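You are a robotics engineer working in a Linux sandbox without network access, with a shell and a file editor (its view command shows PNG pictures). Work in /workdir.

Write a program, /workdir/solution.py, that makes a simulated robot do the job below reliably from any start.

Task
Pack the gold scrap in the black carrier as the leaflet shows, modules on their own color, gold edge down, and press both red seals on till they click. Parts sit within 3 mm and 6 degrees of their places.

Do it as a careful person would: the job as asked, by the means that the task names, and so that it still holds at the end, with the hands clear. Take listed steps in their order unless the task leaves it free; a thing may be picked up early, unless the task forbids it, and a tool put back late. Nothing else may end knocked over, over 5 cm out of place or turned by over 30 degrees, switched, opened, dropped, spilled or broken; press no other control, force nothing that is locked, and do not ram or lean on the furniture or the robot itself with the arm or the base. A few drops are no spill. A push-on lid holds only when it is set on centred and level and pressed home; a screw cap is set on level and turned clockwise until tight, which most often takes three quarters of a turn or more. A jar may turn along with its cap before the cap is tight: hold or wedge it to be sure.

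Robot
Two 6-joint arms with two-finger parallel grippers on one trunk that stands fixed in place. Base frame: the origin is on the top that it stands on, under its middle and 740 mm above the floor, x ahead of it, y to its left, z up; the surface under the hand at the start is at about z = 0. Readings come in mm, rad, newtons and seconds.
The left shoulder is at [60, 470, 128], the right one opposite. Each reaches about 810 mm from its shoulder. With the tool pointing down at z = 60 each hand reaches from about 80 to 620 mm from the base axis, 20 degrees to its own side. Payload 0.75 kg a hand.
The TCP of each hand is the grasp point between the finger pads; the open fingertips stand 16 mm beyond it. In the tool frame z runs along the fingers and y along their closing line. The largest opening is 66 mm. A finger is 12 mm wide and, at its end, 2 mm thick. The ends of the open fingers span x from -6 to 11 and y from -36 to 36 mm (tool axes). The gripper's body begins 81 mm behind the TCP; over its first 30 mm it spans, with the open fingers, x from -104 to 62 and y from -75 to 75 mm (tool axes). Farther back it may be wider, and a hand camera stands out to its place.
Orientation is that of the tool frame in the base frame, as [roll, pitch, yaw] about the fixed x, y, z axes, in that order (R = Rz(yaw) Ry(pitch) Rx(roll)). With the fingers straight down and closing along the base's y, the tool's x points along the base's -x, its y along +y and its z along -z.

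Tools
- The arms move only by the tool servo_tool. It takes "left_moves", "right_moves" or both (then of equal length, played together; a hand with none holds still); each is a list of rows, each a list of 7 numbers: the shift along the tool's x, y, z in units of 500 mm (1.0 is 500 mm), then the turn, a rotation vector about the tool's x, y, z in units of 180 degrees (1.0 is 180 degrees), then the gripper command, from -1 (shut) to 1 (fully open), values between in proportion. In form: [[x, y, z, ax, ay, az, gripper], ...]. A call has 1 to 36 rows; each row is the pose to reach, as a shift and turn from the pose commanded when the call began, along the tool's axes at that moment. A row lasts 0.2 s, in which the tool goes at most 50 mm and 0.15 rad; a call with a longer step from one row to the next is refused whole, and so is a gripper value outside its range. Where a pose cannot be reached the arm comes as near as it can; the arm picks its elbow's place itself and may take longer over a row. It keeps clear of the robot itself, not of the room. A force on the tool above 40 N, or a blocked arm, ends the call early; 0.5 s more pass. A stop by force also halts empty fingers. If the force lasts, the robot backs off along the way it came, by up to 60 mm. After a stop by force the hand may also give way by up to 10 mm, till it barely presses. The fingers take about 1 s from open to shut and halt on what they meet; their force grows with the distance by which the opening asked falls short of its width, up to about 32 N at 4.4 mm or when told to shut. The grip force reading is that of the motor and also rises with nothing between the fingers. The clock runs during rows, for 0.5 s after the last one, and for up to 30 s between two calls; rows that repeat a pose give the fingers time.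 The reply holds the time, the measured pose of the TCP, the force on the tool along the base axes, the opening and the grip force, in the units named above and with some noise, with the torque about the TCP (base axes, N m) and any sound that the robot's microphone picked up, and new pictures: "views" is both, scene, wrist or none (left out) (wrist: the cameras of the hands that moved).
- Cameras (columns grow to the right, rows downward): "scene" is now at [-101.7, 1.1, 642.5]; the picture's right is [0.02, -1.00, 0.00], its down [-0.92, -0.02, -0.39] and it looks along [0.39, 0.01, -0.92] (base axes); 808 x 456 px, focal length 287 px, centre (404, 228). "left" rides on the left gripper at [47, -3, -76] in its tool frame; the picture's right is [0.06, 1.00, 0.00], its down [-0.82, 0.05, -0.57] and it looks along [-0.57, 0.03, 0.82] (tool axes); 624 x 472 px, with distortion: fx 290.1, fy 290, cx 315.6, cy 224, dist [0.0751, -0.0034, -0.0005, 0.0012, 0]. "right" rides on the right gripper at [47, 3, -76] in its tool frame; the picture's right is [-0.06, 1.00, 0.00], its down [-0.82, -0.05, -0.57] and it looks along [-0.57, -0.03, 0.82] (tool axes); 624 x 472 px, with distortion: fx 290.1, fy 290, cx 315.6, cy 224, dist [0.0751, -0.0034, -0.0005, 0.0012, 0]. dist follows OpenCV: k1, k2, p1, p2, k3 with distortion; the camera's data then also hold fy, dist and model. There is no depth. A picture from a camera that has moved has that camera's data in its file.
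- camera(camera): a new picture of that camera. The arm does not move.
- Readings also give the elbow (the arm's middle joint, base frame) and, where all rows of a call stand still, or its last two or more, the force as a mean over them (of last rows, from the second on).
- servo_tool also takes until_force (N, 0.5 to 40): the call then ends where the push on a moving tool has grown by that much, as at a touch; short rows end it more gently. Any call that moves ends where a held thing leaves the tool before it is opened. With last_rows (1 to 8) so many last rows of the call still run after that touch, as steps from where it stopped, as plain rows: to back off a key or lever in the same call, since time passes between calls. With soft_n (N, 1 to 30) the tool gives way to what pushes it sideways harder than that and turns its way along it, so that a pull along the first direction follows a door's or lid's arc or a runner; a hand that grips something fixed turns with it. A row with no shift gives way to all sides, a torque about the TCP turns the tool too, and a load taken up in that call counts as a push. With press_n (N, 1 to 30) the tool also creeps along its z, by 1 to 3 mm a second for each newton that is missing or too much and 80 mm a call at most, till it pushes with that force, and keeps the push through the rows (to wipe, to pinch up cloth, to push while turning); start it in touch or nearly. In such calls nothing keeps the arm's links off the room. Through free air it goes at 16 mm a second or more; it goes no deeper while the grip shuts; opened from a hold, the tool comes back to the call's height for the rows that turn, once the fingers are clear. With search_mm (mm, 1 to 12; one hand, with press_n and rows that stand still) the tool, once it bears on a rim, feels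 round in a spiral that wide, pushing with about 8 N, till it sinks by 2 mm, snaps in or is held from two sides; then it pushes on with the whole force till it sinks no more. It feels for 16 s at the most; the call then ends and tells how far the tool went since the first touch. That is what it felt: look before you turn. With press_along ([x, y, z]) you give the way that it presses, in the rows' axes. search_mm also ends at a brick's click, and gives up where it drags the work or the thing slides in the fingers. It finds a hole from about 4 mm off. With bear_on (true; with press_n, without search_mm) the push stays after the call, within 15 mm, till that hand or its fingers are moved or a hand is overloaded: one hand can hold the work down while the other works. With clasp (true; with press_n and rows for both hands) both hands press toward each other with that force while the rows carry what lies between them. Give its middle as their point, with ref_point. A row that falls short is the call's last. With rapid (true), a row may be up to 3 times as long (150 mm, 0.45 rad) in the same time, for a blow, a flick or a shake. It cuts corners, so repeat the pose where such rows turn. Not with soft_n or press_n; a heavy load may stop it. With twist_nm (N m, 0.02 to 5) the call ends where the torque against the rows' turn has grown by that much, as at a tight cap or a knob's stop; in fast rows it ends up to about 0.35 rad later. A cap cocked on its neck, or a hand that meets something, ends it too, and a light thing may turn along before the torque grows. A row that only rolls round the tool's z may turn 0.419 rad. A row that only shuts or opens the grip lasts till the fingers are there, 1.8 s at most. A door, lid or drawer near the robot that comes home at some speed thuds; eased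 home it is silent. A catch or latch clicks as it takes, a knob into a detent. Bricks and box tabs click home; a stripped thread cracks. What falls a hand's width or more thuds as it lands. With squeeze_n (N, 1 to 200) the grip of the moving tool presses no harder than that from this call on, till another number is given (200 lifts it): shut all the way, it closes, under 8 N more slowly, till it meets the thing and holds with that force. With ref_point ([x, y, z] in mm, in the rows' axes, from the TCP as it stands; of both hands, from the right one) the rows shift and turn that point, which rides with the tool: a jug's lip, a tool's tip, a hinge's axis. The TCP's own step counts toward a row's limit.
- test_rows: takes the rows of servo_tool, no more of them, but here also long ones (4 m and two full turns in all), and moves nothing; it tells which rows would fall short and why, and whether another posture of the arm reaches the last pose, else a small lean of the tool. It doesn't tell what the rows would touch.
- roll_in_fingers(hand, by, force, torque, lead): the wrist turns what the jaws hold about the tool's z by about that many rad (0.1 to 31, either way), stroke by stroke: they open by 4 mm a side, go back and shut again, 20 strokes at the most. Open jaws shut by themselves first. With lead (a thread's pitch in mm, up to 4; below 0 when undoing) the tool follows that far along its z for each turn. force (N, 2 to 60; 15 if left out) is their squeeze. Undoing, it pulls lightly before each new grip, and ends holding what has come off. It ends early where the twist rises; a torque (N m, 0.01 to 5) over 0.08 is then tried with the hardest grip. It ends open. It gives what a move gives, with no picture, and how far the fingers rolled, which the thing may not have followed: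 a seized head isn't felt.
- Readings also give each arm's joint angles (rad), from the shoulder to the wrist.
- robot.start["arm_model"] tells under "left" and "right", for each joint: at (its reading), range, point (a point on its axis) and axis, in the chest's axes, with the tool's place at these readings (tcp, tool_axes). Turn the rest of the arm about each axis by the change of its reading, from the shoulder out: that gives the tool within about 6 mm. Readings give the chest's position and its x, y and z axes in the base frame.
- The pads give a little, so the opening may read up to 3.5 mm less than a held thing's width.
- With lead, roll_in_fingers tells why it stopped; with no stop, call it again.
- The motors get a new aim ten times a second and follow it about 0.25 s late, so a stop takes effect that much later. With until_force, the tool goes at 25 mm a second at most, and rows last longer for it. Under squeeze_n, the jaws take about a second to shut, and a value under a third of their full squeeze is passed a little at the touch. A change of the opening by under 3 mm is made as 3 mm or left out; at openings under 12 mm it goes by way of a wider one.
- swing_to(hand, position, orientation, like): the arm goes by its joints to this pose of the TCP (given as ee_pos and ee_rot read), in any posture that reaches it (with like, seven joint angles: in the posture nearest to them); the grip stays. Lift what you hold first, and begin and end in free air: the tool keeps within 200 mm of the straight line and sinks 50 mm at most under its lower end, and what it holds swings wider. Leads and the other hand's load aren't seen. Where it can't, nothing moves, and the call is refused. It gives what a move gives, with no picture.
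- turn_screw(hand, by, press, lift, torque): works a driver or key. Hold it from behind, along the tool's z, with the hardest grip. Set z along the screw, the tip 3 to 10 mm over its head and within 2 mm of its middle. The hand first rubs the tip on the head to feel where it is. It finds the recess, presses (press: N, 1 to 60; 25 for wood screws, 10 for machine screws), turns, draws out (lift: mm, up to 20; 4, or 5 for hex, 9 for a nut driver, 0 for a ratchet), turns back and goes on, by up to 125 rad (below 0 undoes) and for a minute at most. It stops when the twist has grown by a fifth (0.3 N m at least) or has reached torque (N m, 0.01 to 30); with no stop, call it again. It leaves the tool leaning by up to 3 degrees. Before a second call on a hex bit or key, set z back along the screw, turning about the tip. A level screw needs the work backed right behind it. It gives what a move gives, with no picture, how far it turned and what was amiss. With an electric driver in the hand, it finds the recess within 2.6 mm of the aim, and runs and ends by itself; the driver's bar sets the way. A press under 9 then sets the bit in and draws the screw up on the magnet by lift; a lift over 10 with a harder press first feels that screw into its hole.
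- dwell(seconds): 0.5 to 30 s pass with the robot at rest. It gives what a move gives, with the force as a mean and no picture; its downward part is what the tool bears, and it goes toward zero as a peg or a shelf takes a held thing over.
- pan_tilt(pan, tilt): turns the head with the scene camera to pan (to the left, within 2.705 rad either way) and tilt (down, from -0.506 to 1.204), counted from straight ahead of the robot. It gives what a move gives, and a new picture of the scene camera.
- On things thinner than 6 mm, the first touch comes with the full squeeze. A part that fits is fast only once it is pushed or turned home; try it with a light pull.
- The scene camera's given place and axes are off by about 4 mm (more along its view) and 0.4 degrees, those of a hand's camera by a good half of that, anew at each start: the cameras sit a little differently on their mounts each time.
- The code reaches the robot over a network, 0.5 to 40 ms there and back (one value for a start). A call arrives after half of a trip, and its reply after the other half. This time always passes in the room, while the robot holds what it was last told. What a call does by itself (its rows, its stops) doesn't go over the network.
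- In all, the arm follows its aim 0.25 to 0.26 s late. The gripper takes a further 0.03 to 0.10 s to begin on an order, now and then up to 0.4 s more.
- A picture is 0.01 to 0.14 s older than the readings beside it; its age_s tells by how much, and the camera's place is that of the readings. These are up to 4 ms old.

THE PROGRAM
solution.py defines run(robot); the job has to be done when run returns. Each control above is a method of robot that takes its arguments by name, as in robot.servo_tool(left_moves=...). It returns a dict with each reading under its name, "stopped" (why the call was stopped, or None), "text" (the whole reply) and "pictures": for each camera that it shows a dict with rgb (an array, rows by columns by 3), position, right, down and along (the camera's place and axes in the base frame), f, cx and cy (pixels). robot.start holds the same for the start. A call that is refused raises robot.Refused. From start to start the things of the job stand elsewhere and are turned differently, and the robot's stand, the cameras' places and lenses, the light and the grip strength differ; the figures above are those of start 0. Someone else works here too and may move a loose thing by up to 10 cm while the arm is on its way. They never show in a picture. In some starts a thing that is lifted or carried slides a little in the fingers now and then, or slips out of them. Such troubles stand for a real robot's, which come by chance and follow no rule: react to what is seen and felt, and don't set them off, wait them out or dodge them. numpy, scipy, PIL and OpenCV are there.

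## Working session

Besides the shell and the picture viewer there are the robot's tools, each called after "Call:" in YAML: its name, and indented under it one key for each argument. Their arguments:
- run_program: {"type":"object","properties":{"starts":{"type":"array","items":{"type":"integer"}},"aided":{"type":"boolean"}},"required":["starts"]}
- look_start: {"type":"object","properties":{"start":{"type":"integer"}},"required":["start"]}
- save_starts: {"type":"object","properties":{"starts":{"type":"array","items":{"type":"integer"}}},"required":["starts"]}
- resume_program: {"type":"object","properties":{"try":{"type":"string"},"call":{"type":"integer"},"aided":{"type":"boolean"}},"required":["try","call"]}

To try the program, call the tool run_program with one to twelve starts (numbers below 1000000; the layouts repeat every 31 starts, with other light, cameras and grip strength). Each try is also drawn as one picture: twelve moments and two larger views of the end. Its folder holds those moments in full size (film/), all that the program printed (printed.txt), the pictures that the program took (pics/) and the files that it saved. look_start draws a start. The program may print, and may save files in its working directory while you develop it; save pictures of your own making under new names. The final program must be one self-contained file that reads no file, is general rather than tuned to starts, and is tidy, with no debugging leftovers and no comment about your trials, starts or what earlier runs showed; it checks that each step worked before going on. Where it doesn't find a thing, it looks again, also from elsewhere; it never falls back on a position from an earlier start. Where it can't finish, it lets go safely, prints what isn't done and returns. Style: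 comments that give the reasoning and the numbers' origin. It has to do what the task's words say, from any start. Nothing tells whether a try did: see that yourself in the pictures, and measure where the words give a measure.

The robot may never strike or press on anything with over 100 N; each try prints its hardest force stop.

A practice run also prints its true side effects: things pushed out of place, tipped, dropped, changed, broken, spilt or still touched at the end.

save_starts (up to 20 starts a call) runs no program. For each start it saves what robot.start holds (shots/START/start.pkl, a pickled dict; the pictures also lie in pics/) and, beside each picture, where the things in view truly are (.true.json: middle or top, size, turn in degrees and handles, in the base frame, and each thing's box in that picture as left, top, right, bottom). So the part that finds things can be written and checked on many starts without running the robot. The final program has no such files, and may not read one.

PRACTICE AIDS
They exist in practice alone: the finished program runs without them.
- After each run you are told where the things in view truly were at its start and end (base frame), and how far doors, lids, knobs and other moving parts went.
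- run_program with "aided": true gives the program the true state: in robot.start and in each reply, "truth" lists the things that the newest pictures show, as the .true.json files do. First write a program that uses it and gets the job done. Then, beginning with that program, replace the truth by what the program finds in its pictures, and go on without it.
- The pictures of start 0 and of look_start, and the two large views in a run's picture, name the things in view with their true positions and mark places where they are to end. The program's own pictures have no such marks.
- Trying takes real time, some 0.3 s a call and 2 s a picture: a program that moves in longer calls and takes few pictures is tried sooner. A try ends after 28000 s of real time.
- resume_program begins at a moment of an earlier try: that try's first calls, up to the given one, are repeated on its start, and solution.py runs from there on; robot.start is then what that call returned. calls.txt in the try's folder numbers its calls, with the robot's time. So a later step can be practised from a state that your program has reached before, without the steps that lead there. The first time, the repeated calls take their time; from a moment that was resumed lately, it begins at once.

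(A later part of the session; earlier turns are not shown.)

View /workdir/v/a.png

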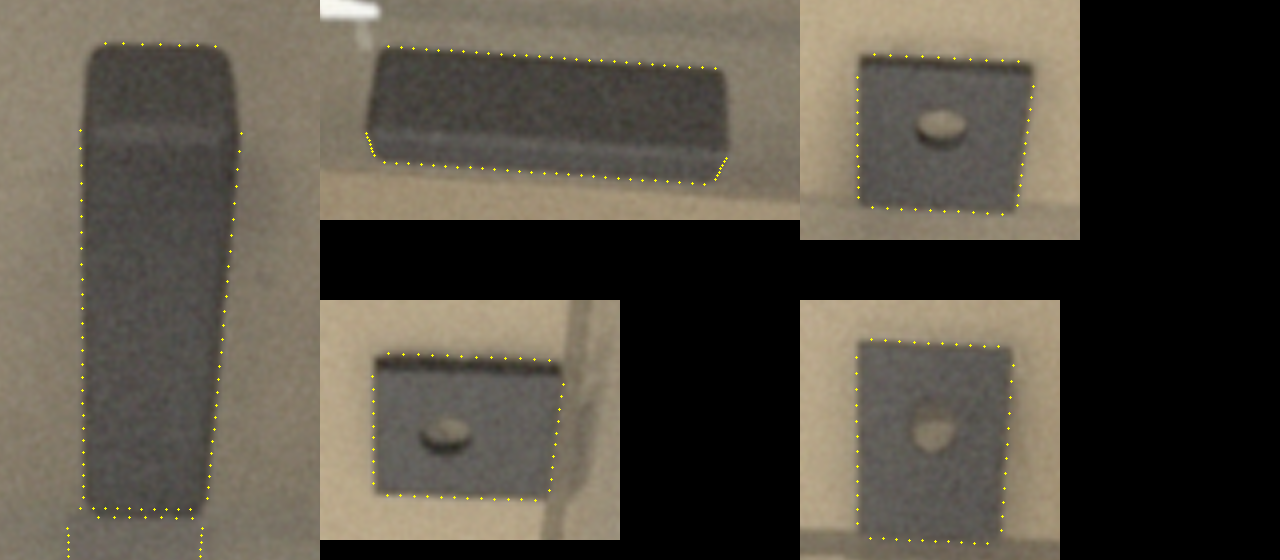

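```bash
cd /workdir; ls -la . src dev; wc -l src/*; cat src/s1_math.py
```

```text
.:
total 64
drwxr-xr-x  9 agent agent  4096 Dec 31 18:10 .
drwxr-xr-x 22 root  root   4096 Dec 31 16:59 ..
drwxr-xr-x  2 agent agent  4096 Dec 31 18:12 dev
-rw-r--r--  1 agent agent 17979 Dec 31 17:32 layouts.txt
drwxr-xr-x  2 agent agent  4096 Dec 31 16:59 pics
drwxr-xr-x 10 agent agent  4096 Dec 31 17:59 runs
drwxr-xr-x 33 agent agent  4096 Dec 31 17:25 shots
-rw-r--r--  1 agent agent  5761 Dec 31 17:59 solution.py
drwxr-xr-x  2 agent agent  4096 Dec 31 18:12 src
drwxr-xr-x  3 agent agent  4096 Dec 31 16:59 start0
drwxr-xr-x  3 agent agent  4096 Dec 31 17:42 v

dev:
total 112
drwxr-xr-x 2 agent agent  4096 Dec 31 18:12 .
drwxr-xr-x 9 agent agent  4096 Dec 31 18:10 ..
-rw-r--r-- 1 agent agent  4242 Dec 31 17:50 base.py
-rw-r--r-- 1 agent agent  4673 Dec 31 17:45 car.pkl
-rw-r--r-- 1 agent agent   932 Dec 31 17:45 car1.py
-rw-r--r-- 1 agent agent  1995 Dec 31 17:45 car2.py
-rw-r--r-- 1 agent agent  1103 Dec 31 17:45 car3.py
-rw-r--r-- 1 agent agent  2125 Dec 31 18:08 col.py
-rw-r--r-- 1 agent agent  4209 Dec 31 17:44 fing.py
-rw-r--r-- 1 agent agent  7062 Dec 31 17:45 fit0.py
-rw-r--r-- 1 agent agent  1976 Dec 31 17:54 fr.py
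-rw-r--r-- 1 agent agent   357 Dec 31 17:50 fr2.py
-rw-r--r-- 1 agent agent  2152 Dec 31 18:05 geo.py
-rw-r--r-- 1 agent agent  2215 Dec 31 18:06 geo2.py
-rw-r--r-- 1 agent agent  1763 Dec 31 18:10 geo3.py
-rw-r--r-- 1 agent agent  1475 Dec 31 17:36 k1.py
-rw-r--r-- 1 agent agent  1967 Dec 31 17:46 kin.py
-rw-r--r-- 1 agent agent   981 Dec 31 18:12 leaf.py
-rw-r--r-- 1 agent agent   825 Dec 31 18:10 m2.py
-rw-r--r-- 1 agent agent 10425 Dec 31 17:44 mounts.pkl
-rw-r--r-- 1 agent agent   146 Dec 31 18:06 t.py
-rw-r--r-- 1 agent agent  2272 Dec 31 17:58 vw.py

src:
total 40
drwxr-xr-x 2 agent agent  4096 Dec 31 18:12 .
drwxr-xr-x 9 agent agent  4096 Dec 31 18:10 ..
-rw-r--r-- 1 agent agent  3532 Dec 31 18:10 s1_math.py
-rw-r--r-- 1 agent agent 10434 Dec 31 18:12 s2_shapes.py
-rw-r--r-- 1 agent agent 14900 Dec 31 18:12 s3_vision.py
  105 src/s1_math.py
  218 src/s2_shapes.py
  287 src/s3_vision.py
  610 total
"""Pack the gold scrap: modules, chips, keeper bar, lid and seals, in the leaflet's order.

The arms' readings are off by millimetres and degrees while the seats leave
about 1 mm of play, so nothing is placed by the readings alone.  Edge models of
the things are fitted to every picture, and one Kalman filter estimates both
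where the things are and how far each joint's reading is off.

Units are mm, rad and N.  A pose is a 4x4 matrix.
"""
import cv2
import numpy as np
from scipy.ndimage import gaussian_filter1d, maximum_filter
from scipy.spatial.transform import Rotation

# ----------------------------------------------------------------------------
# Poses
# ----------------------------------------------------------------------------
EYE = np.eye(4)
DEG = np.pi / 180


def pose(rot=EYE[:3, :3], pos=(0, 0, 0)):
    T = np.eye(4)
    T[:3, :3], T[:3, 3] = rot, pos
    return T


def shift(x=0.0, y=0.0, z=0.0):
    return pose(pos=(x, y, z))


def turn(axis, angle):
    """A turn about the x (0), y (1) or z (2) axis."""
    T = np.eye(4)
    i, j = (axis + 1) % 3, (axis + 2) % 3
    T[i, i] = T[j, j] = np.cos(angle)
    T[j, i] = np.sin(angle)
    T[i, j] = -T[j, i]
    return T


def inv(T):
    return pose(T[:3, :3].T, -T[:3, :3].T @ T[:3, 3])


def apply(T, points):
    return np.asarray(points, float) @ T[:3, :3].T + T[:3, 3]


def rotvec(T):
    return Rotation.from_matrix(T[:3, :3]).as_rotvec()


def nudged(T, d):
    """T shifted by d[:3] and turned by d[3:] about its own origin, both in its parent's axes."""
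    return pose(cv2.Rodrigues(np.array(d[3:], float))[0] @ T[:3, :3], T[:3, 3] + d[:3])


def gap(A, B):
    """The nudge that takes B to A."""
    return np.r_[A[:3, 3] - B[:3, 3], cv2.Rodrigues(A[:3, :3] @ B[:3, :3].T)[0].ravel()]


def raised(T, height):
    return shift(z=height) @ T


def norm(v):
    return np.linalg.norm(v, axis=-1)


def unit(v):
    return v / (norm(v)[..., None] + 1e-12)


# ----------------------------------------------------------------------------
# Arm kinematics (link lengths and joint ranges as robot.start["arm_model"] gives them)
# ----------------------------------------------------------------------------
DOWN = turn(1, np.pi)               # fingers down, hand camera on the robot's side
UPPER_ARM = np.array([60.0, 0, 300])
FOREARM, HAND = 300.0, 199.74
JOINT_MIN = np.array([-3.0, -1.75, 0.45, -3.0, 0.25, -3.0])  # elbow and wrist are kept off
JOINT_MAX = np.array([3.0, 1.18, 3.05, 3.0, 2.15, 3.0])      # their singular, straight poses


def forward(shoulder, q):
    upper = turn(2, q[0]) @ turn(1, q[1])
    fore = upper @ shift(*UPPER_ARM) @ turn(1, q[2]) @ shift(z=FOREARM)
    return shift(*shoulder) @ fore @ turn(2, q[3]) @ turn(1, q[4]) @ turn(2, q[5]) @ shift(z=HAND)


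def inverse(shoulder, T):
    """Elbow-up joint angles for a tool pose; out of reach, those of the stretched arm."""
    wrist = T[:3, 3] - T[:3, 2] * HAND - shoulder
    upper, bend = norm(UPPER_ARM), np.arctan2(UPPER_ARM[0], UPPER_ARM[2])
    elbow = np.arccos(np.clip((wrist @ wrist - upper ** 2 - FOREARM ** 2) / (2 * upper * FOREARM), -1, 1))
    q0 = np.arctan2(wrist[1], wrist[0])
    q1 = (np.arctan2(norm(wrist[:2]), wrist[2]) - bend
          - np.arctan2(FOREARM * np.sin(elbow), upper + FOREARM * np.cos(elbow)))
    q2 = elbow + bend
    M = (turn(2, q0) @ turn(1, q1 + q2))[:3, :3].T @ T[:3, :3]
    return np.array([q0, q1, q2, np.arctan2(M[1, 2], M[0, 2]), np.arccos(np.clip(M[2, 2], -1, 1)),
                     np.arctan2(M[2, 1], -M[2, 0])])
```

```bash
cd /workdir; cat src/s2_shapes.py
```

```text
# ----------------------------------------------------------------------------
# What the things look like (sizes measured in close-up pictures)
# ----------------------------------------------------------------------------
# A tint weighs log(R), log(G), log(B) so that it falls across a thing's edge, from inside to
# outside.  Weights that sum to zero do not respond to shading or to shadows.
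DARK = np.array([-1, -1, -1]) / 3
LIGHT = -DARK
GREEN = np.array([-0.8, 1.0, -0.2])
BLUE = np.array([-0.8, -0.2, 1.0])
PURPLE = np.array([0.8, -1.4, 0.6])
GOLD = np.array([0.7, 0.3, -1.0])
GREY = np.array([-0.5, 0.2, 0.9])
PINK = np.array([0.8, -1.0, 0.2])
RED = np.array([1.0, -1.0, 0.0])
WHITE = np.array([-0.4, 0.0, 1.2])


def rectangle(x, y, half_x, half_y):
    return np.array([x, y]) + np.array([[1, -1], [1, 1], [-1, 1], [-1, -1]]) * [half_x, half_y]


def circle(x, y, radius, sides=24):
    a = 2 * np.pi * np.arange(sides) / sides
    return np.array([x, y]) + radius / np.cos(np.pi / sides) ** 0.5 * np.c_[np.cos(a), np.sin(a)]


def rounded(z0, z1, radius, bottom=True):
    """The (inset, height) profile of a side whose edges are rounded off."""
    a = np.linspace(0, np.pi / 2, 4)
    low = [(radius * (1 - s), z0 + radius * (1 - c)) for s, c in zip(np.sin(a), np.cos(a))]
    high = [(radius * (1 - c), z1 - radius * (1 - s)) for s, c in zip(np.sin(a), np.cos(a))]
    return (low if bottom else [(0, z0)]) + high


class Shape:
    """Solid boxes, which hide and obstruct, and sample points along the edges that show."""

    def __init__(self, colour=None, anchor=(0, 0, 0), blob=0, extent=0, spread=0.1, contrast=0.3, inside=1.4):
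        # For searches: a patch of this colour, about blob wide, lies at the anchor; the outline
        # reaches extent from there and stands out by contrast, sampled so many pixels inside.
        self.colour, self.anchor, self.blob, self.extent = colour, np.array(anchor, float), blob, extent
        self.spread, self.contrast, self.inside = np.array([spread, spread, 0.3]), contrast, inside
        self.boxes = np.zeros((0, 6))      # middle and half size
        self.samples = np.zeros((0, 19))   # point, tangent, both faces' normals, outward, tint, line
        self.lines = 0

    def box(self, x, y, half_x, half_y, z0, z1):
        self.boxes = np.vstack([self.boxes, [x, y, (z0 + z1) / 2, half_x, half_y, (z1 - z0) / 2]])

    def edge(self, a, b, normal_1, normal_2, out, tint, step, frame=EYE):
        """An edge shows where just one of its two faces is turned to the camera."""
        a, b = np.array(a, float), np.array(b, float)
        count = max(1, int(round(norm(b - a) / step)))
        points = a + ((np.arange(count) + 1) / (count + 1))[:, None] * (b - a)
        axes = np.array([unit(b - a), normal_1, normal_2, unit(np.array(out, float))]) @ frame[:3, :3].T
        rest = np.tile(np.r_[axes.ravel(), tint, self.lines], (count, 1))
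        self.samples = np.vstack([self.samples, np.c_[apply(frame, points), rest]])

    def prism(self, corners, profile, tint, step=3.0, frame=EYE):
        """The outline of a convex body; with a profile of one point, of a flat patch."""
        profile = np.array(profile, float)
        rise = np.diff(profile, axis=0)
        slopes = np.vstack([[0, -1], unit(np.c_[rise[:, 1], rise[:, 0]]), [0, 1]])
        along = unit(np.roll(corners, -1, 0) - corners)
        sides = np.c_[along[:, 1], -along[:, 0]]
        for i, side in enumerate(sides):
            a, b = corners[i], corners[(i + 1) % len(corners)]
            for (inset, z), below, above in zip(profile, slopes, slopes[1:]):
                n1, n2 = np.r_[side * below[0], below[1]], np.r_[side * above[0], above[1]]
                self.edge(np.r_[a - inset * side, z], np.r_[b - inset * side, z], n1, n2,
                          n1 + n2 + 1e-3 * np.r_[side, 0], tint, step, frame)
            if profile[-1, 1] - profile[0, 1] > 6 and (len(corners) > 4 or len(profile) == 2):
                n1, n2 = np.r_[sides[i - 1], 0], np.r_[side, 0]
                self.edge(np.r_[a, profile[0, 1]], np.r_[a, profile[-1, 1]], n1, n2, n1 + n2, tint, step, frame)
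            self.lines += len(corners) == 4 or i % 6 == 5

    def patch(self, corners, z, tint, step=3.0, frame=EYE):
        self.prism(corners, [(0, z)], tint, step, frame)

    def surface(self, step=5.0):
        """Points all over the solid boxes, for clearance checks."""
        parts = []
        for box in self.boxes:
            axes = [np.linspace(-1, 1, int(np.ceil(2 * h / step)) + 1) for h in box[3:]]
            grid = np.stack(np.meshgrid(*axes), -1).reshape(-1, 3)
            parts.append(box[:3] + grid[abs(grid).max(1) == 1] * box[3:])
        return np.vstack(parts)


# The carrier's frame: the origin under its middle, x toward the chips.
FLOOR = 8.0
SLOT_X = -100.0 + 20 * np.arange(6)     # three green stripes, then three blue ones
SLOT_TOP, SLOT_END = 26.0, 67.5
PAD_X = {"large chip": 48.0, "small chip": 99.0}
PAD_Y, PAD_TOP, GUIDE_TOP = 38.0, 13.45, 20.0
CHIP_HALF = {"large chip": 24.5, "small chip": 17.5}
BAR_X, HOLE_X, POST_TOP = -50.0, 63.0, 52.0
STUD_X, STUD_TOP = 152.0, 24.5
MODULE_HALF, MODULE_HEIGHT = 66.6, 30.0
PINS, PLATE_TOP = 3.3, 7.1              # heights on a chip
BAR_HEIGHT, SEAL_HEIGHT, SEAL_RADIUS = 15.6, 16.6, 8.6
LID_TOP, HANDLE_TOP, TAB_TOP = 56.0, 74.0, 4.0
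LEAFLET_LEAN = 25 * DEG
TABLE_X, TABLE_Y = (-80, 720), 720      # as far as either arm can work


# Each shape's colour, used to seed searches, is (log R/G, log B/G, log brightness) less the table's.
def carrier_shape():
    s = Shape((-0.10, 0.21, -0.76), (0, 0, FLOOR), 200, 190, 0.06)
    s.box(0, 0, 168, 84, 0, FLOOR)
    s.prism(rectangle(0, 0, 168, 84), rounded(0, FLOOR, 2.0), DARK, 6)
    for i, x in enumerate(SLOT_X):
        s.patch(rectangle(x, 0, 6.05, 50), FLOOR, GREEN if i < 3 else BLUE, 4)
    for side in (-1, 1):
        s.box(-50, side * 63.5, 62, 7.5, FLOOR, SLOT_TOP)
        s.box(BAR_X + side * HOLE_X, 0, 3, 3, FLOOR, POST_TOP)
        s.box(side * STUD_X, 0, 4, 4, FLOOR, STUD_TOP)
        for kind, tint in (("large chip", PURPLE), ("small chip", LIGHT)):
            x, half = PAD_X[kind], CHIP_HALF[kind]
            s.box(x, side * PAD_Y, half - 6, half - 6, FLOOR, PAD_TOP)
            s.patch(rectangle(x, side * PAD_Y, half - 6, half - 6), PAD_TOP, tint)
            for cx, cy in rectangle(x, side * PAD_Y, half - 1.25, half - 1.25):
                s.box(cx, cy, 4.75, 4.75, FLOOR, GUIDE_TOP)
    return s


def module_shape(tint, colour):
    s = Shape(colour, (0, 0, MODULE_HEIGHT), 18, 67, 0.22, 0.4, 0.6)
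    s.box(0, 0, MODULE_HALF, 0.65, 0, MODULE_HEIGHT)
    s.box(0, 0, MODULE_HALF - 4, 1.9, 6, 21)
    s.patch(rectangle(0, 0, MODULE_HALF, 0.65), MODULE_HEIGHT, tint, 4)
    for end in (-1, 1):
        x, out = end * MODULE_HALF, (end, 0, 0)
        for side in (-1, 1):
            s.edge((x, side * 0.65, 5), (x, side * 0.65, MODULE_HEIGHT), out, (0, side, 0), (end, side, 0), tint, 3)
        s.lines += 1
    return s


def chip_shape(half, tint):
    s = Shape((0.13, -0.29, -0.40), (0, 0, 8), half, 1.4 * half, 0.08, 0.2)
    s.box(0, 0, half, half, PINS, PLATE_TOP)
    s.box(0, 0, half - 2, half - 2, 0, PINS)
    s.prism(rectangle(0, 0, half, half), [(0, PINS), (0, PLATE_TOP)], tint)
    s.prism(rectangle(0, 0, 0.547 * half, 0.547 * half), [(0, PLATE_TOP), (0, 8)], GOLD, 2.5)
    return s


def bar_shape():
    s = Shape((0.52, 0.34, -0.40), (0, 0, BAR_HEIGHT), 100, 70, 0.2)
    s.box(0, 0, 70, 7.9, 0, BAR_HEIGHT)
    s.prism(rectangle(0, 0, 70, 7.9), [(0, 0), (0, BAR_HEIGHT)], PINK)
    for side in (-1, 1):
        s.patch(circle(side * HOLE_X, 0, 3.75, 12), BAR_HEIGHT, DARK)
    return s


def lid_shape():
    s = Shape((-0.07, 0.18, -1.0), (0, 0, HANDLE_TOP), 40, 170)
    s.box(0, 0, 130, 79, 0, LID_TOP)
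    s.box(0, 0, 35, 9, LID_TOP, HANDLE_TOP)
    s.prism(rectangle(0, 0, 34.7, 8.9), rounded(LID_TOP - 1.5, HANDLE_TOP, 3.0), DARK)
    for side in (-1, 1):
        s.box(side * 148, 0, 18, 16, 0, TAB_TOP)
        s.prism(rectangle(side * 148, 0, 18, 16.1), [(0, 0), (0, TAB_TOP)], DARK)
    return s


def seal_shape():
    s = Shape((1.13, 0.07, -0.74), (0, 0, 0.7 * SEAL_HEIGHT), 20, 15, 0.3, 0.7)
    s.box(0, 0, SEAL_RADIUS - 1, SEAL_RADIUS - 1, 0, SEAL_HEIGHT)
    s.prism(circle(0, 0, SEAL_RADIUS), [(0, 0), (0, SEAL_HEIGHT)], RED, 2.5)
    return s


def leaflet_shape():
    """A board that leans back; the origin is the middle of its front edge on the table."""
    s = Shape((-0.06, 0.13, 0.06), (15, 0, 30), 120, 230, 0.05, 0.15)
    for z in range(0, 265, 15):
        front = (z + 5) * np.tan(LEAFLET_LEAN)
        s.box((front + 195) / 2, 0, (195 - front) / 2, 211, z, z + 15)
    face = turn(1, LEAFLET_LEAN - np.pi / 2)
    for side in (-1, 1):
        s.edge((0, side * 210, 0), (160, side * 210, 0), (0, 0, 1), (0, 0, -1), (0, side, 0), WHITE, 5, face)
        s.lines += 1
    s.edge((0, -210, 0), (0, 210, 0), (0, 0, 1), (0, 0, -1), (-1, 0, 0), WHITE, 10, face)
    return s


# One finger's outline as the hand camera sees it, in the tool frame with y from the finger's pad.
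FINGER = np.array([[18.29, 24.11, -34.79], [7.95, 2.0, 16.0], [7.95, -0.05, 16.0], [-1.7, -0.1, 16.0],
                   [-28.52, 7.43, -57.33]])
TIP = np.array([3.0, 0, 16])            # the middle between the fingertips
OPEN = 66.0


def fingers_shape():
    """The open fingers' sharp edges: they tell how the hand camera really sits on its mount."""
    s = Shape()
    for side in (-1, 1):
        for a, b, out in (((16.8, 20.96, -27.5), (8.77, 3.72, 12.5), (1, 0, 1)),
                          ((7.9, -0.01, 16.0), (2.6, -0.08, 15.95), (0, -1, 0)),
                          ((-3.64, 0.46, 10.5), (-25.95, 6.71, -50.3), (0, -1, 0))):
            a, b = (np.array([a, b]) + (0, OPEN / 2, 0)) * (1, side, 1)
            s.edge(a, b, (0, 0, 1), (0, 0, -1), np.multiply(out, (1, side, 1)), DARK, norm(b - a) / 20)
            s.lines += 1
    return s


SHAPES = {"carrier": carrier_shape(),
          "green module": module_shape(GREEN, (-0.55, -0.20, -0.9)),
          "blue module": module_shape(BLUE, (-0.35, 0.55, -0.8)),
          "large chip": chip_shape(CHIP_HALF["large chip"], PURPLE),
          "small chip": chip_shape(CHIP_HALF["small chip"], GREY),
          "bar": bar_shape(), "lid": lid_shape(), "seal": seal_shape(),
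          "leaflet": leaflet_shape(), "fingers": fingers_shape()}
```

```bash
cd /workdir; cat src/s3_vision.py
```

```text
# ----------------------------------------------------------------------------
# Estimation
# ----------------------------------------------------------------------------
# Standard deviations of a pose: x, y, z, then turns about x, y, z.
RESTING = np.array([6, 6, 0.2, 0.002, 0.002, 0.08])     # on a level support, place roughly known
PROPPED = np.array([6, 6, 6, 0.2, 0.2, 0.2])            # may lie askew
FIXED = np.full(6, 1e-4)


class Filter:
    """One Gaussian over all unknowns, which come in blocks of six."""

    def __init__(self):
        self.x, self.P = np.zeros(0), np.zeros((0, 0))

    def add(self, sigma):
        block = np.arange(6) + len(self.x)
        self.x, self.P = np.pad(self.x, (0, 6)), np.pad(self.P, (0, 6))
        self.loosen(block, sigma)
        return block

    def loosen(self, block, sigma):
        self.P[block, block] += np.square(sigma)

    def forget(self, block, sigma, keep=0.0):
        self.x[block] *= keep
        self.P[block] *= keep
        self.P[:, block] *= keep
        self.loosen(block, np.multiply(sigma, np.sqrt(1 - keep ** 2)))

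    def accept(self, fit):
        prior = self.P[np.ix_(fit.active, fit.active)]
        gain = np.linalg.solve(prior, self.P[fit.active]).T
        self.x = self.x + gain @ (fit.x - self.x)[fit.active]
        self.P = self.P - gain @ (prior - fit.covariance) @ gain.T
        self.P = (self.P + self.P.T) / 2


class Thing:
    """Something with a shape, on the table or riding on a parent (an arm or the carrier)."""

    def __init__(self, kalman, kind, T, sigma=RESTING, parent=None):
        self.kalman, self.kind, self.shape = kalman, kind, SHAPES[kind]
        self.block = kalman.add(sigma)
        self.base, self.parent = T, parent
        self.seat = None                # its pose in the carrier, once it is packed

    def put(self, T, sigma, parent=None):
        self.base, self.parent = T, parent
        self.kalman.forget(self.block, sigma)

    def local(self, x=None):
        return nudged(self.base, (self.kalman.x if x is None else x)[self.block])

    def world(self, x=None):
        return self.local(x) if self.parent is None else self.parent.world(x) @ self.local(x)

    def unknowns(self):
        return self.block if self.parent is None else np.r_[self.block, self.parent.unknowns()]


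def hidden(points, eye, boxes, grow):
    """Which points have one of the boxes between them and the eye."""
    ray = eye - points
    ray[abs(ray) < 1e-9] = 1e-9
    half = boxes[:, 3:] + grow
    a = (boxes[:, :3] - half - points[:, None]) / ray[:, None]
    b = (boxes[:, :3] + half - points[:, None]) / ray[:, None]
    enter, leave = np.minimum(a, b).max(2), np.maximum(a, b).min(2)
    return ((enter < leave) & (leave * norm(ray)[:, None] > 3) & (enter < 1)).any(1)


class View:
    """A picture, and the camera's pose as a function of the unknowns."""

    def __init__(self, picture, placed, unknowns):
        self.rgb = picture["rgb"].astype(np.float32)
        self.focal = np.array([picture["f"], picture.get("fy", picture["f"])])
        self.centre = np.array([picture["cx"], picture["cy"]])
        self.dist = picture.get("dist", np.zeros(5))
        self.world, self.unknowns = placed, unknowns
        self.free = np.ones(self.rgb.shape[:2], np.uint8)

    def project(self, points):
        xy = points[..., :2] / np.maximum(points[..., 2:], 1)
        x, y = xy[..., 0], xy[..., 1]
        k1, k2, p1, p2 = self.dist[:4]
        r = np.minimum(x * x + y * y, 6)
        skew = np.stack([2 * p1 * x * y + p2 * (r + 2 * x * x), p1 * (r + 2 * y * y) + 2 * p2 * x * y], -1)
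        return (xy * (1 + k1 * r + k2 * r * r)[..., None] + skew) * self.focal + self.centre

    def sample(self, image, uv, border=cv2.BORDER_REPLICATE):
        return cv2.remap(image, np.clip(uv, -1e4, 1e4).astype(np.float32), None, cv2.INTER_LINEAR, borderMode=border)

    def mask_fingers(self, mount, width):
        for side in (-1, 1):
            outline = np.vstack([np.linspace(a, b, 12) for a, b in zip(FINGER, FINGER[1:])])
            outline = np.vstack([[27, 60, -44], [27, 14, -44], outline])
            uv = self.project(apply(inv(mount), (outline + (0, width / 2, 0)) * (1, side, 1)))
            far = self.centre[0] + side * 700
            polygon = np.vstack([[far, uv[0, 1]], uv, [uv[-1, 0], 700], [far, 700]])
            cv2.fillPoly(self.free, [np.round(polygon).astype(np.int32)], 0)
        self.free = cv2.erode(self.free, np.ones((7, 7), np.uint8))

    def outline(self, shape, X, others=(), masked=True):
        """The edge samples that should show at pose X in the camera's frame; pixels; outward normals."""
        rows = shape.samples
        eye = inv(X)[:3, 3]
        back = eye - rows[:, :3]
        rows = rows[((rows[:, 6:9] * back).sum(1) > 0) != ((rows[:, 9:12] * back).sum(1) > 0)]
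        points = apply(X, rows[:, :3])
        uv = self.project(points)
        size = np.array(self.free.shape[::-1])
        keep = (points[:, 2] > 20) & (uv > 3).all(1) & (uv < size - 4).all(1)
        if masked:
            pixel = np.clip(np.round(uv).astype(int), 0, size - 1)
            keep &= self.free[pixel[:, 1], pixel[:, 0]] > 0
        if keep.any() and len(shape.boxes):
            keep[keep] = ~hidden(rows[keep, :3], eye, shape.boxes, -0.4)
        for Y, boxes in others:
            if keep.any():
                keep[keep] = ~hidden(apply(inv(Y), points[keep]), inv(Y)[:3, 3], boxes, 0.6)
        rows, uv = rows[keep], uv[keep]
        along = unit(self.project(apply(X, rows[:, :3] + 0.05 * rows[:, 3:6])) - uv)
        normal = np.c_[along[:, 1], -along[:, 0]]
        out = self.project(apply(X, rows[:, :3] + 0.05 * rows[:, 12:15])) - uv
        return rows, uv, normal * np.sign((out * normal).sum(1))[:, None]

    def edges(self, uv, normal, tint, reach):
        """How far along each normal the tint falls most, in pixels, and by how much it falls."""
        steps = np.arange(-reach - 4, reach + 4.1, 0.5)
        line = uv[:, None] + steps[:, None] * normal[:, None]
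        along = np.c_[-normal[:, 1], normal[:, 0]][:, None]
        profile = sum(self.sample(self.rgb, line + d * along) for d in (-1.3, 0, 1.3)) / 3
        smooth = gaussian_filter1d(profile, 1.5, axis=1)
        level = (np.log(smooth + 8) * tint[:, None]).sum(2)
        fall = np.minimum(level[:, 5:-11] - level[:, 11:-5], 1.0) * (1 - 0.3 * (steps[8:-8] / reach) ** 2)
        i, k = np.arange(len(uv)), fall.argmax(1) + 8
        # The logarithm would pull a blurred edge to its darker side, so the fine place comes
        # from the plain colour difference between the two sides.
        contrast = smooth[i, k - 4] - smooth[i, k + 4]
        slope = -(gaussian_filter1d(profile, 1.6, axis=1, order=1) * contrast[:, None]).sum(2)
        near = k[:, None] + np.arange(-3, 4)
        k = near[i, slope[i[:, None], near].argmax(1)]
        a, b, c = slope[i, k - 1], slope[i, k], slope[i, k + 1]
        fine = np.clip(0.5 * (a - c) / np.minimum(a - 2 * b + c, -1e-6), -1, 1)
        return steps[k] + 0.5 * fine, fall.max(1) * ((b >= a) & (b >= c))

    def from_above(self, middle, radius, cell):
        """The picture laid out on the level plane through middle: log colours, validity, points."""
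        span = np.arange(-int(radius / cell), int(radius / cell) + 1) * cell
        grid = middle + np.stack([*np.meshgrid(span, span), np.zeros((len(span),) * 2)], -1)
        points = apply(inv(self.world()), grid)
        uv = self.project(points)
        blur = 0.5 * cell * self.focal[0] / norm(middle - self.world()[:3, 3])
        colours = self.sample(cv2.GaussianBlur(self.rgb, (0, 0), max(blur, 0.5)), uv)
        valid = (self.sample(self.free, uv, cv2.BORDER_CONSTANT) > 0) & (points[..., 2] > 20)
        return np.log(colours + 8), valid, grid


class Fit:
    """The unknowns that best explain one picture's edges, given what the filter knew before."""

    def __init__(self, kalman, view, things, around, guess=None, reaches=(5, 3, 2)):
        self.view, self.x = view, kalman.x.copy()
        self.active = np.unique(np.concatenate([view.unknowns] + [t.unknowns() for t in things]))
        self.prior_x = kalman.x[self.active]
        self.prior = np.linalg.inv(kalman.P[np.ix_(self.active, self.active)])
        if guess is not None:           # begin where a search has put the first thing
            rows, uv, normal = view.outline(things[0].shape, inv(view.world()) @ guess)
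            self.solve({things[0]: (rows, uv, normal)}, 1000)
        self.expected = {}
        for reach in reaches:
            found = {thing: self.measure(thing, around, reach) for thing in things}
            misses = self.solve(found, reach)
        self.hits = {thing: int((abs(miss) < 0.9).sum()) for thing, miss in misses.items()}
        self.found, self.misses = found, misses
        moved = self.x[self.active] - self.prior_x
        self.surprise = np.sqrt(moved @ self.prior @ moved)

    def share(self, thing):
        """How much of the outline that should show was found; a scrap of outline counts less."""
        return self.hits[thing] / (self.expected[thing] + 3)

    def relative(self, thing, x):
        return inv(self.view.world(x)) @ thing.world(x)

    def measure(self, thing, around, reach):
        others = [(self.relative(t, self.x), t.shape.boxes) for t in around if t is not thing]
        rows, uv, normal = self.view.outline(thing.shape, self.relative(thing, self.x), others,
                                             masked=thing.kind != "fingers")
        self.expected[thing] = len(rows)
        if len(rows) == 0:
            return rows, uv, normal
        offset, fall = self.view.edges(uv, normal, rows[:, 15:18], reach)
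        clear = fall > 0.06             # about three times the grain of a dim picture
        return rows[clear], (uv + offset[:, None] * normal)[clear], normal[clear]

    def solve(self, found, reach):
        steps = np.eye(len(self.x))[self.active] * 1e-5
        chain = {}
        for thing in found:
            X = self.relative(thing, self.x)
            used = np.isin(self.active, np.r_[self.view.unknowns, thing.unknowns()])
            chain[thing] = np.array([gap(self.relative(thing, self.x + d), X) * 1e5 if use else np.zeros(6)
                                     for d, use in zip(steps, used)]).T
        for tighter in (2, 3, 4, 4):
            hessian, slope, misses = self.prior.copy(), self.prior @ (self.x[self.active] - self.prior_x), {}
            for thing, (rows, uv, normal) in found.items():
                X = self.relative(thing, self.x)
                points = apply(X, rows[:, :3])
                miss = ((self.view.project(points) - uv) * normal).sum(1)
                by_point = np.stack([((self.view.project(points + d) - uv) * normal).sum(1) - miss
                                     for d in np.eye(3) * 1e-3], 1) * 1e3
                jacobian = np.c_[by_point, np.cross(points - X[:3, 3], by_point)] @ chain[thing]
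                # Grain is 0.3 px a sample; light and blur shift a whole line by some 0.15 px.
                line = rows[:, 18].astype(int)
                variance = 0.3 ** 2 + 0.15 ** 2 * np.bincount(line, minlength=1)[line]
                weight = 1 / (1 + (miss * tighter / (1.5 * reach)) ** 2) ** 2 / variance
                hessian += jacobian.T @ (jacobian * weight[:, None])
                slope += jacobian.T @ (weight * miss)
                misses[thing] = miss
            self.x[self.active] -= np.linalg.solve(hessian, slope)
        self.covariance = np.linalg.inv(hessian)
        return misses


def seeds(view, shape, height, middle, radius, around, count):
    """Where, on the level plane at this height, the shape's colour is densest."""
    cell = 2.0
    logs, valid, grid = view.from_above(np.r_[middle[:2], height], radius, cell)
    if valid.sum() < 500:
        return []
    colours = np.stack([logs[..., 0] - logs[..., 1], logs[..., 2] - logs[..., 1], logs.mean(2)], -1)
    table = colours[valid]
    table = table[table[:, 2] >= np.median(table[:, 2])]    # the table is bright,
    table = table[table[:, 1] <= np.median(table[:, 1])]    # and yellower than paper or the lid
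    off = (colours - np.median(table, 0) - shape.colour) / shape.spread
    size = max(3, int(shape.blob / cell))
    density = cv2.GaussianBlur(np.exp(-0.5 * (off ** 2).sum(2)) * valid, (0, 0), size / 3.5)
    peaks = (density == maximum_filter(density, size)) & (density > 0.08)
    points = grid[peaks][np.argsort(-density[peaks])]
    points = points[(points[:, 0] > TABLE_X[0]) & (points[:, 0] < TABLE_X[1]) & (abs(points[:, 1]) < TABLE_Y)]
    eye = view.world()[:3, 3]
    for thing in around:
        back = inv(thing.world())
        points = points[~hidden(apply(back, points), apply(back, eye), thing.shape.boxes, -1.0)]
    return points[:count]


def match(view, shape, seed, turns, radius):
    """Slide the shape's outline, in each of these orientations, round a seed: best (score, pose)."""
    camera = view.world()
    eye = camera[:3, 3]
    cell = max(norm(seed - eye) / view.focal[0], shape.extent / 60)
    reach = int(radius / cell)
    logs, valid, _ = view.from_above(seed, radius + 1.7 * shape.extent + 8 * cell, cell)
    middle, levels, best = len(valid) // 2, {}, (-1.0, None)

    def window(image, at):
        return image[at[1] - reach:at[1] + reach + 1, at[0] - reach:at[0] + reach + 1]

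    def lay(points):
        return (eye + (points - eye) * ((seed[2] - eye[2]) / (points[:, 2] - eye[2]))[:, None] - seed)[:, :2] / cell

    for rotation in turns:
        T = shift(*seed) @ rotation @ shift(*-shape.anchor)
        rows, _, _ = view.outline(shape, inv(camera) @ T, masked=False)
        rows = rows[::len(rows) // 90 + 1]
        at = lay(apply(T, rows[:, :3]))
        along = unit(lay(apply(T, rows[:, :3] + 0.05 * rows[:, 3:6])) - at)
        normal = np.c_[along[:, 1], -along[:, 0]]
        normal *= np.sign(((lay(apply(T, rows[:, :3] + 0.05 * rows[:, 12:15])) - at) * normal).sum(1))[:, None]
        ends = np.round(np.stack([at - shape.inside * normal, at + 1.8 * normal], 1)).astype(int) + middle
        score = np.zeros((2 * reach + 1,) * 2, np.float32)
        for (inner, outer), tint in zip(np.clip(ends, reach, 2 * middle - reach), rows[:, 15:18]):
            key = tint.tobytes()
            if key not in levels:
                levels[key] = np.where(valid, logs @ tint.astype(np.float32), np.nan) / shape.contrast
            fall = window(levels[key], inner) - window(levels[key], outer)
            score += np.fmin(np.fmax(fall, 0), 1)           # what the fingers hide counts nothing
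        row, column = np.unravel_index(score.argmax(), score.shape)
        if score.max() / (len(rows) + 3) > best[0]:
            best = (score.max() / (len(rows) + 3), shift((column - reach) * cell, (row - reach) * cell) @ T)
    return best
```

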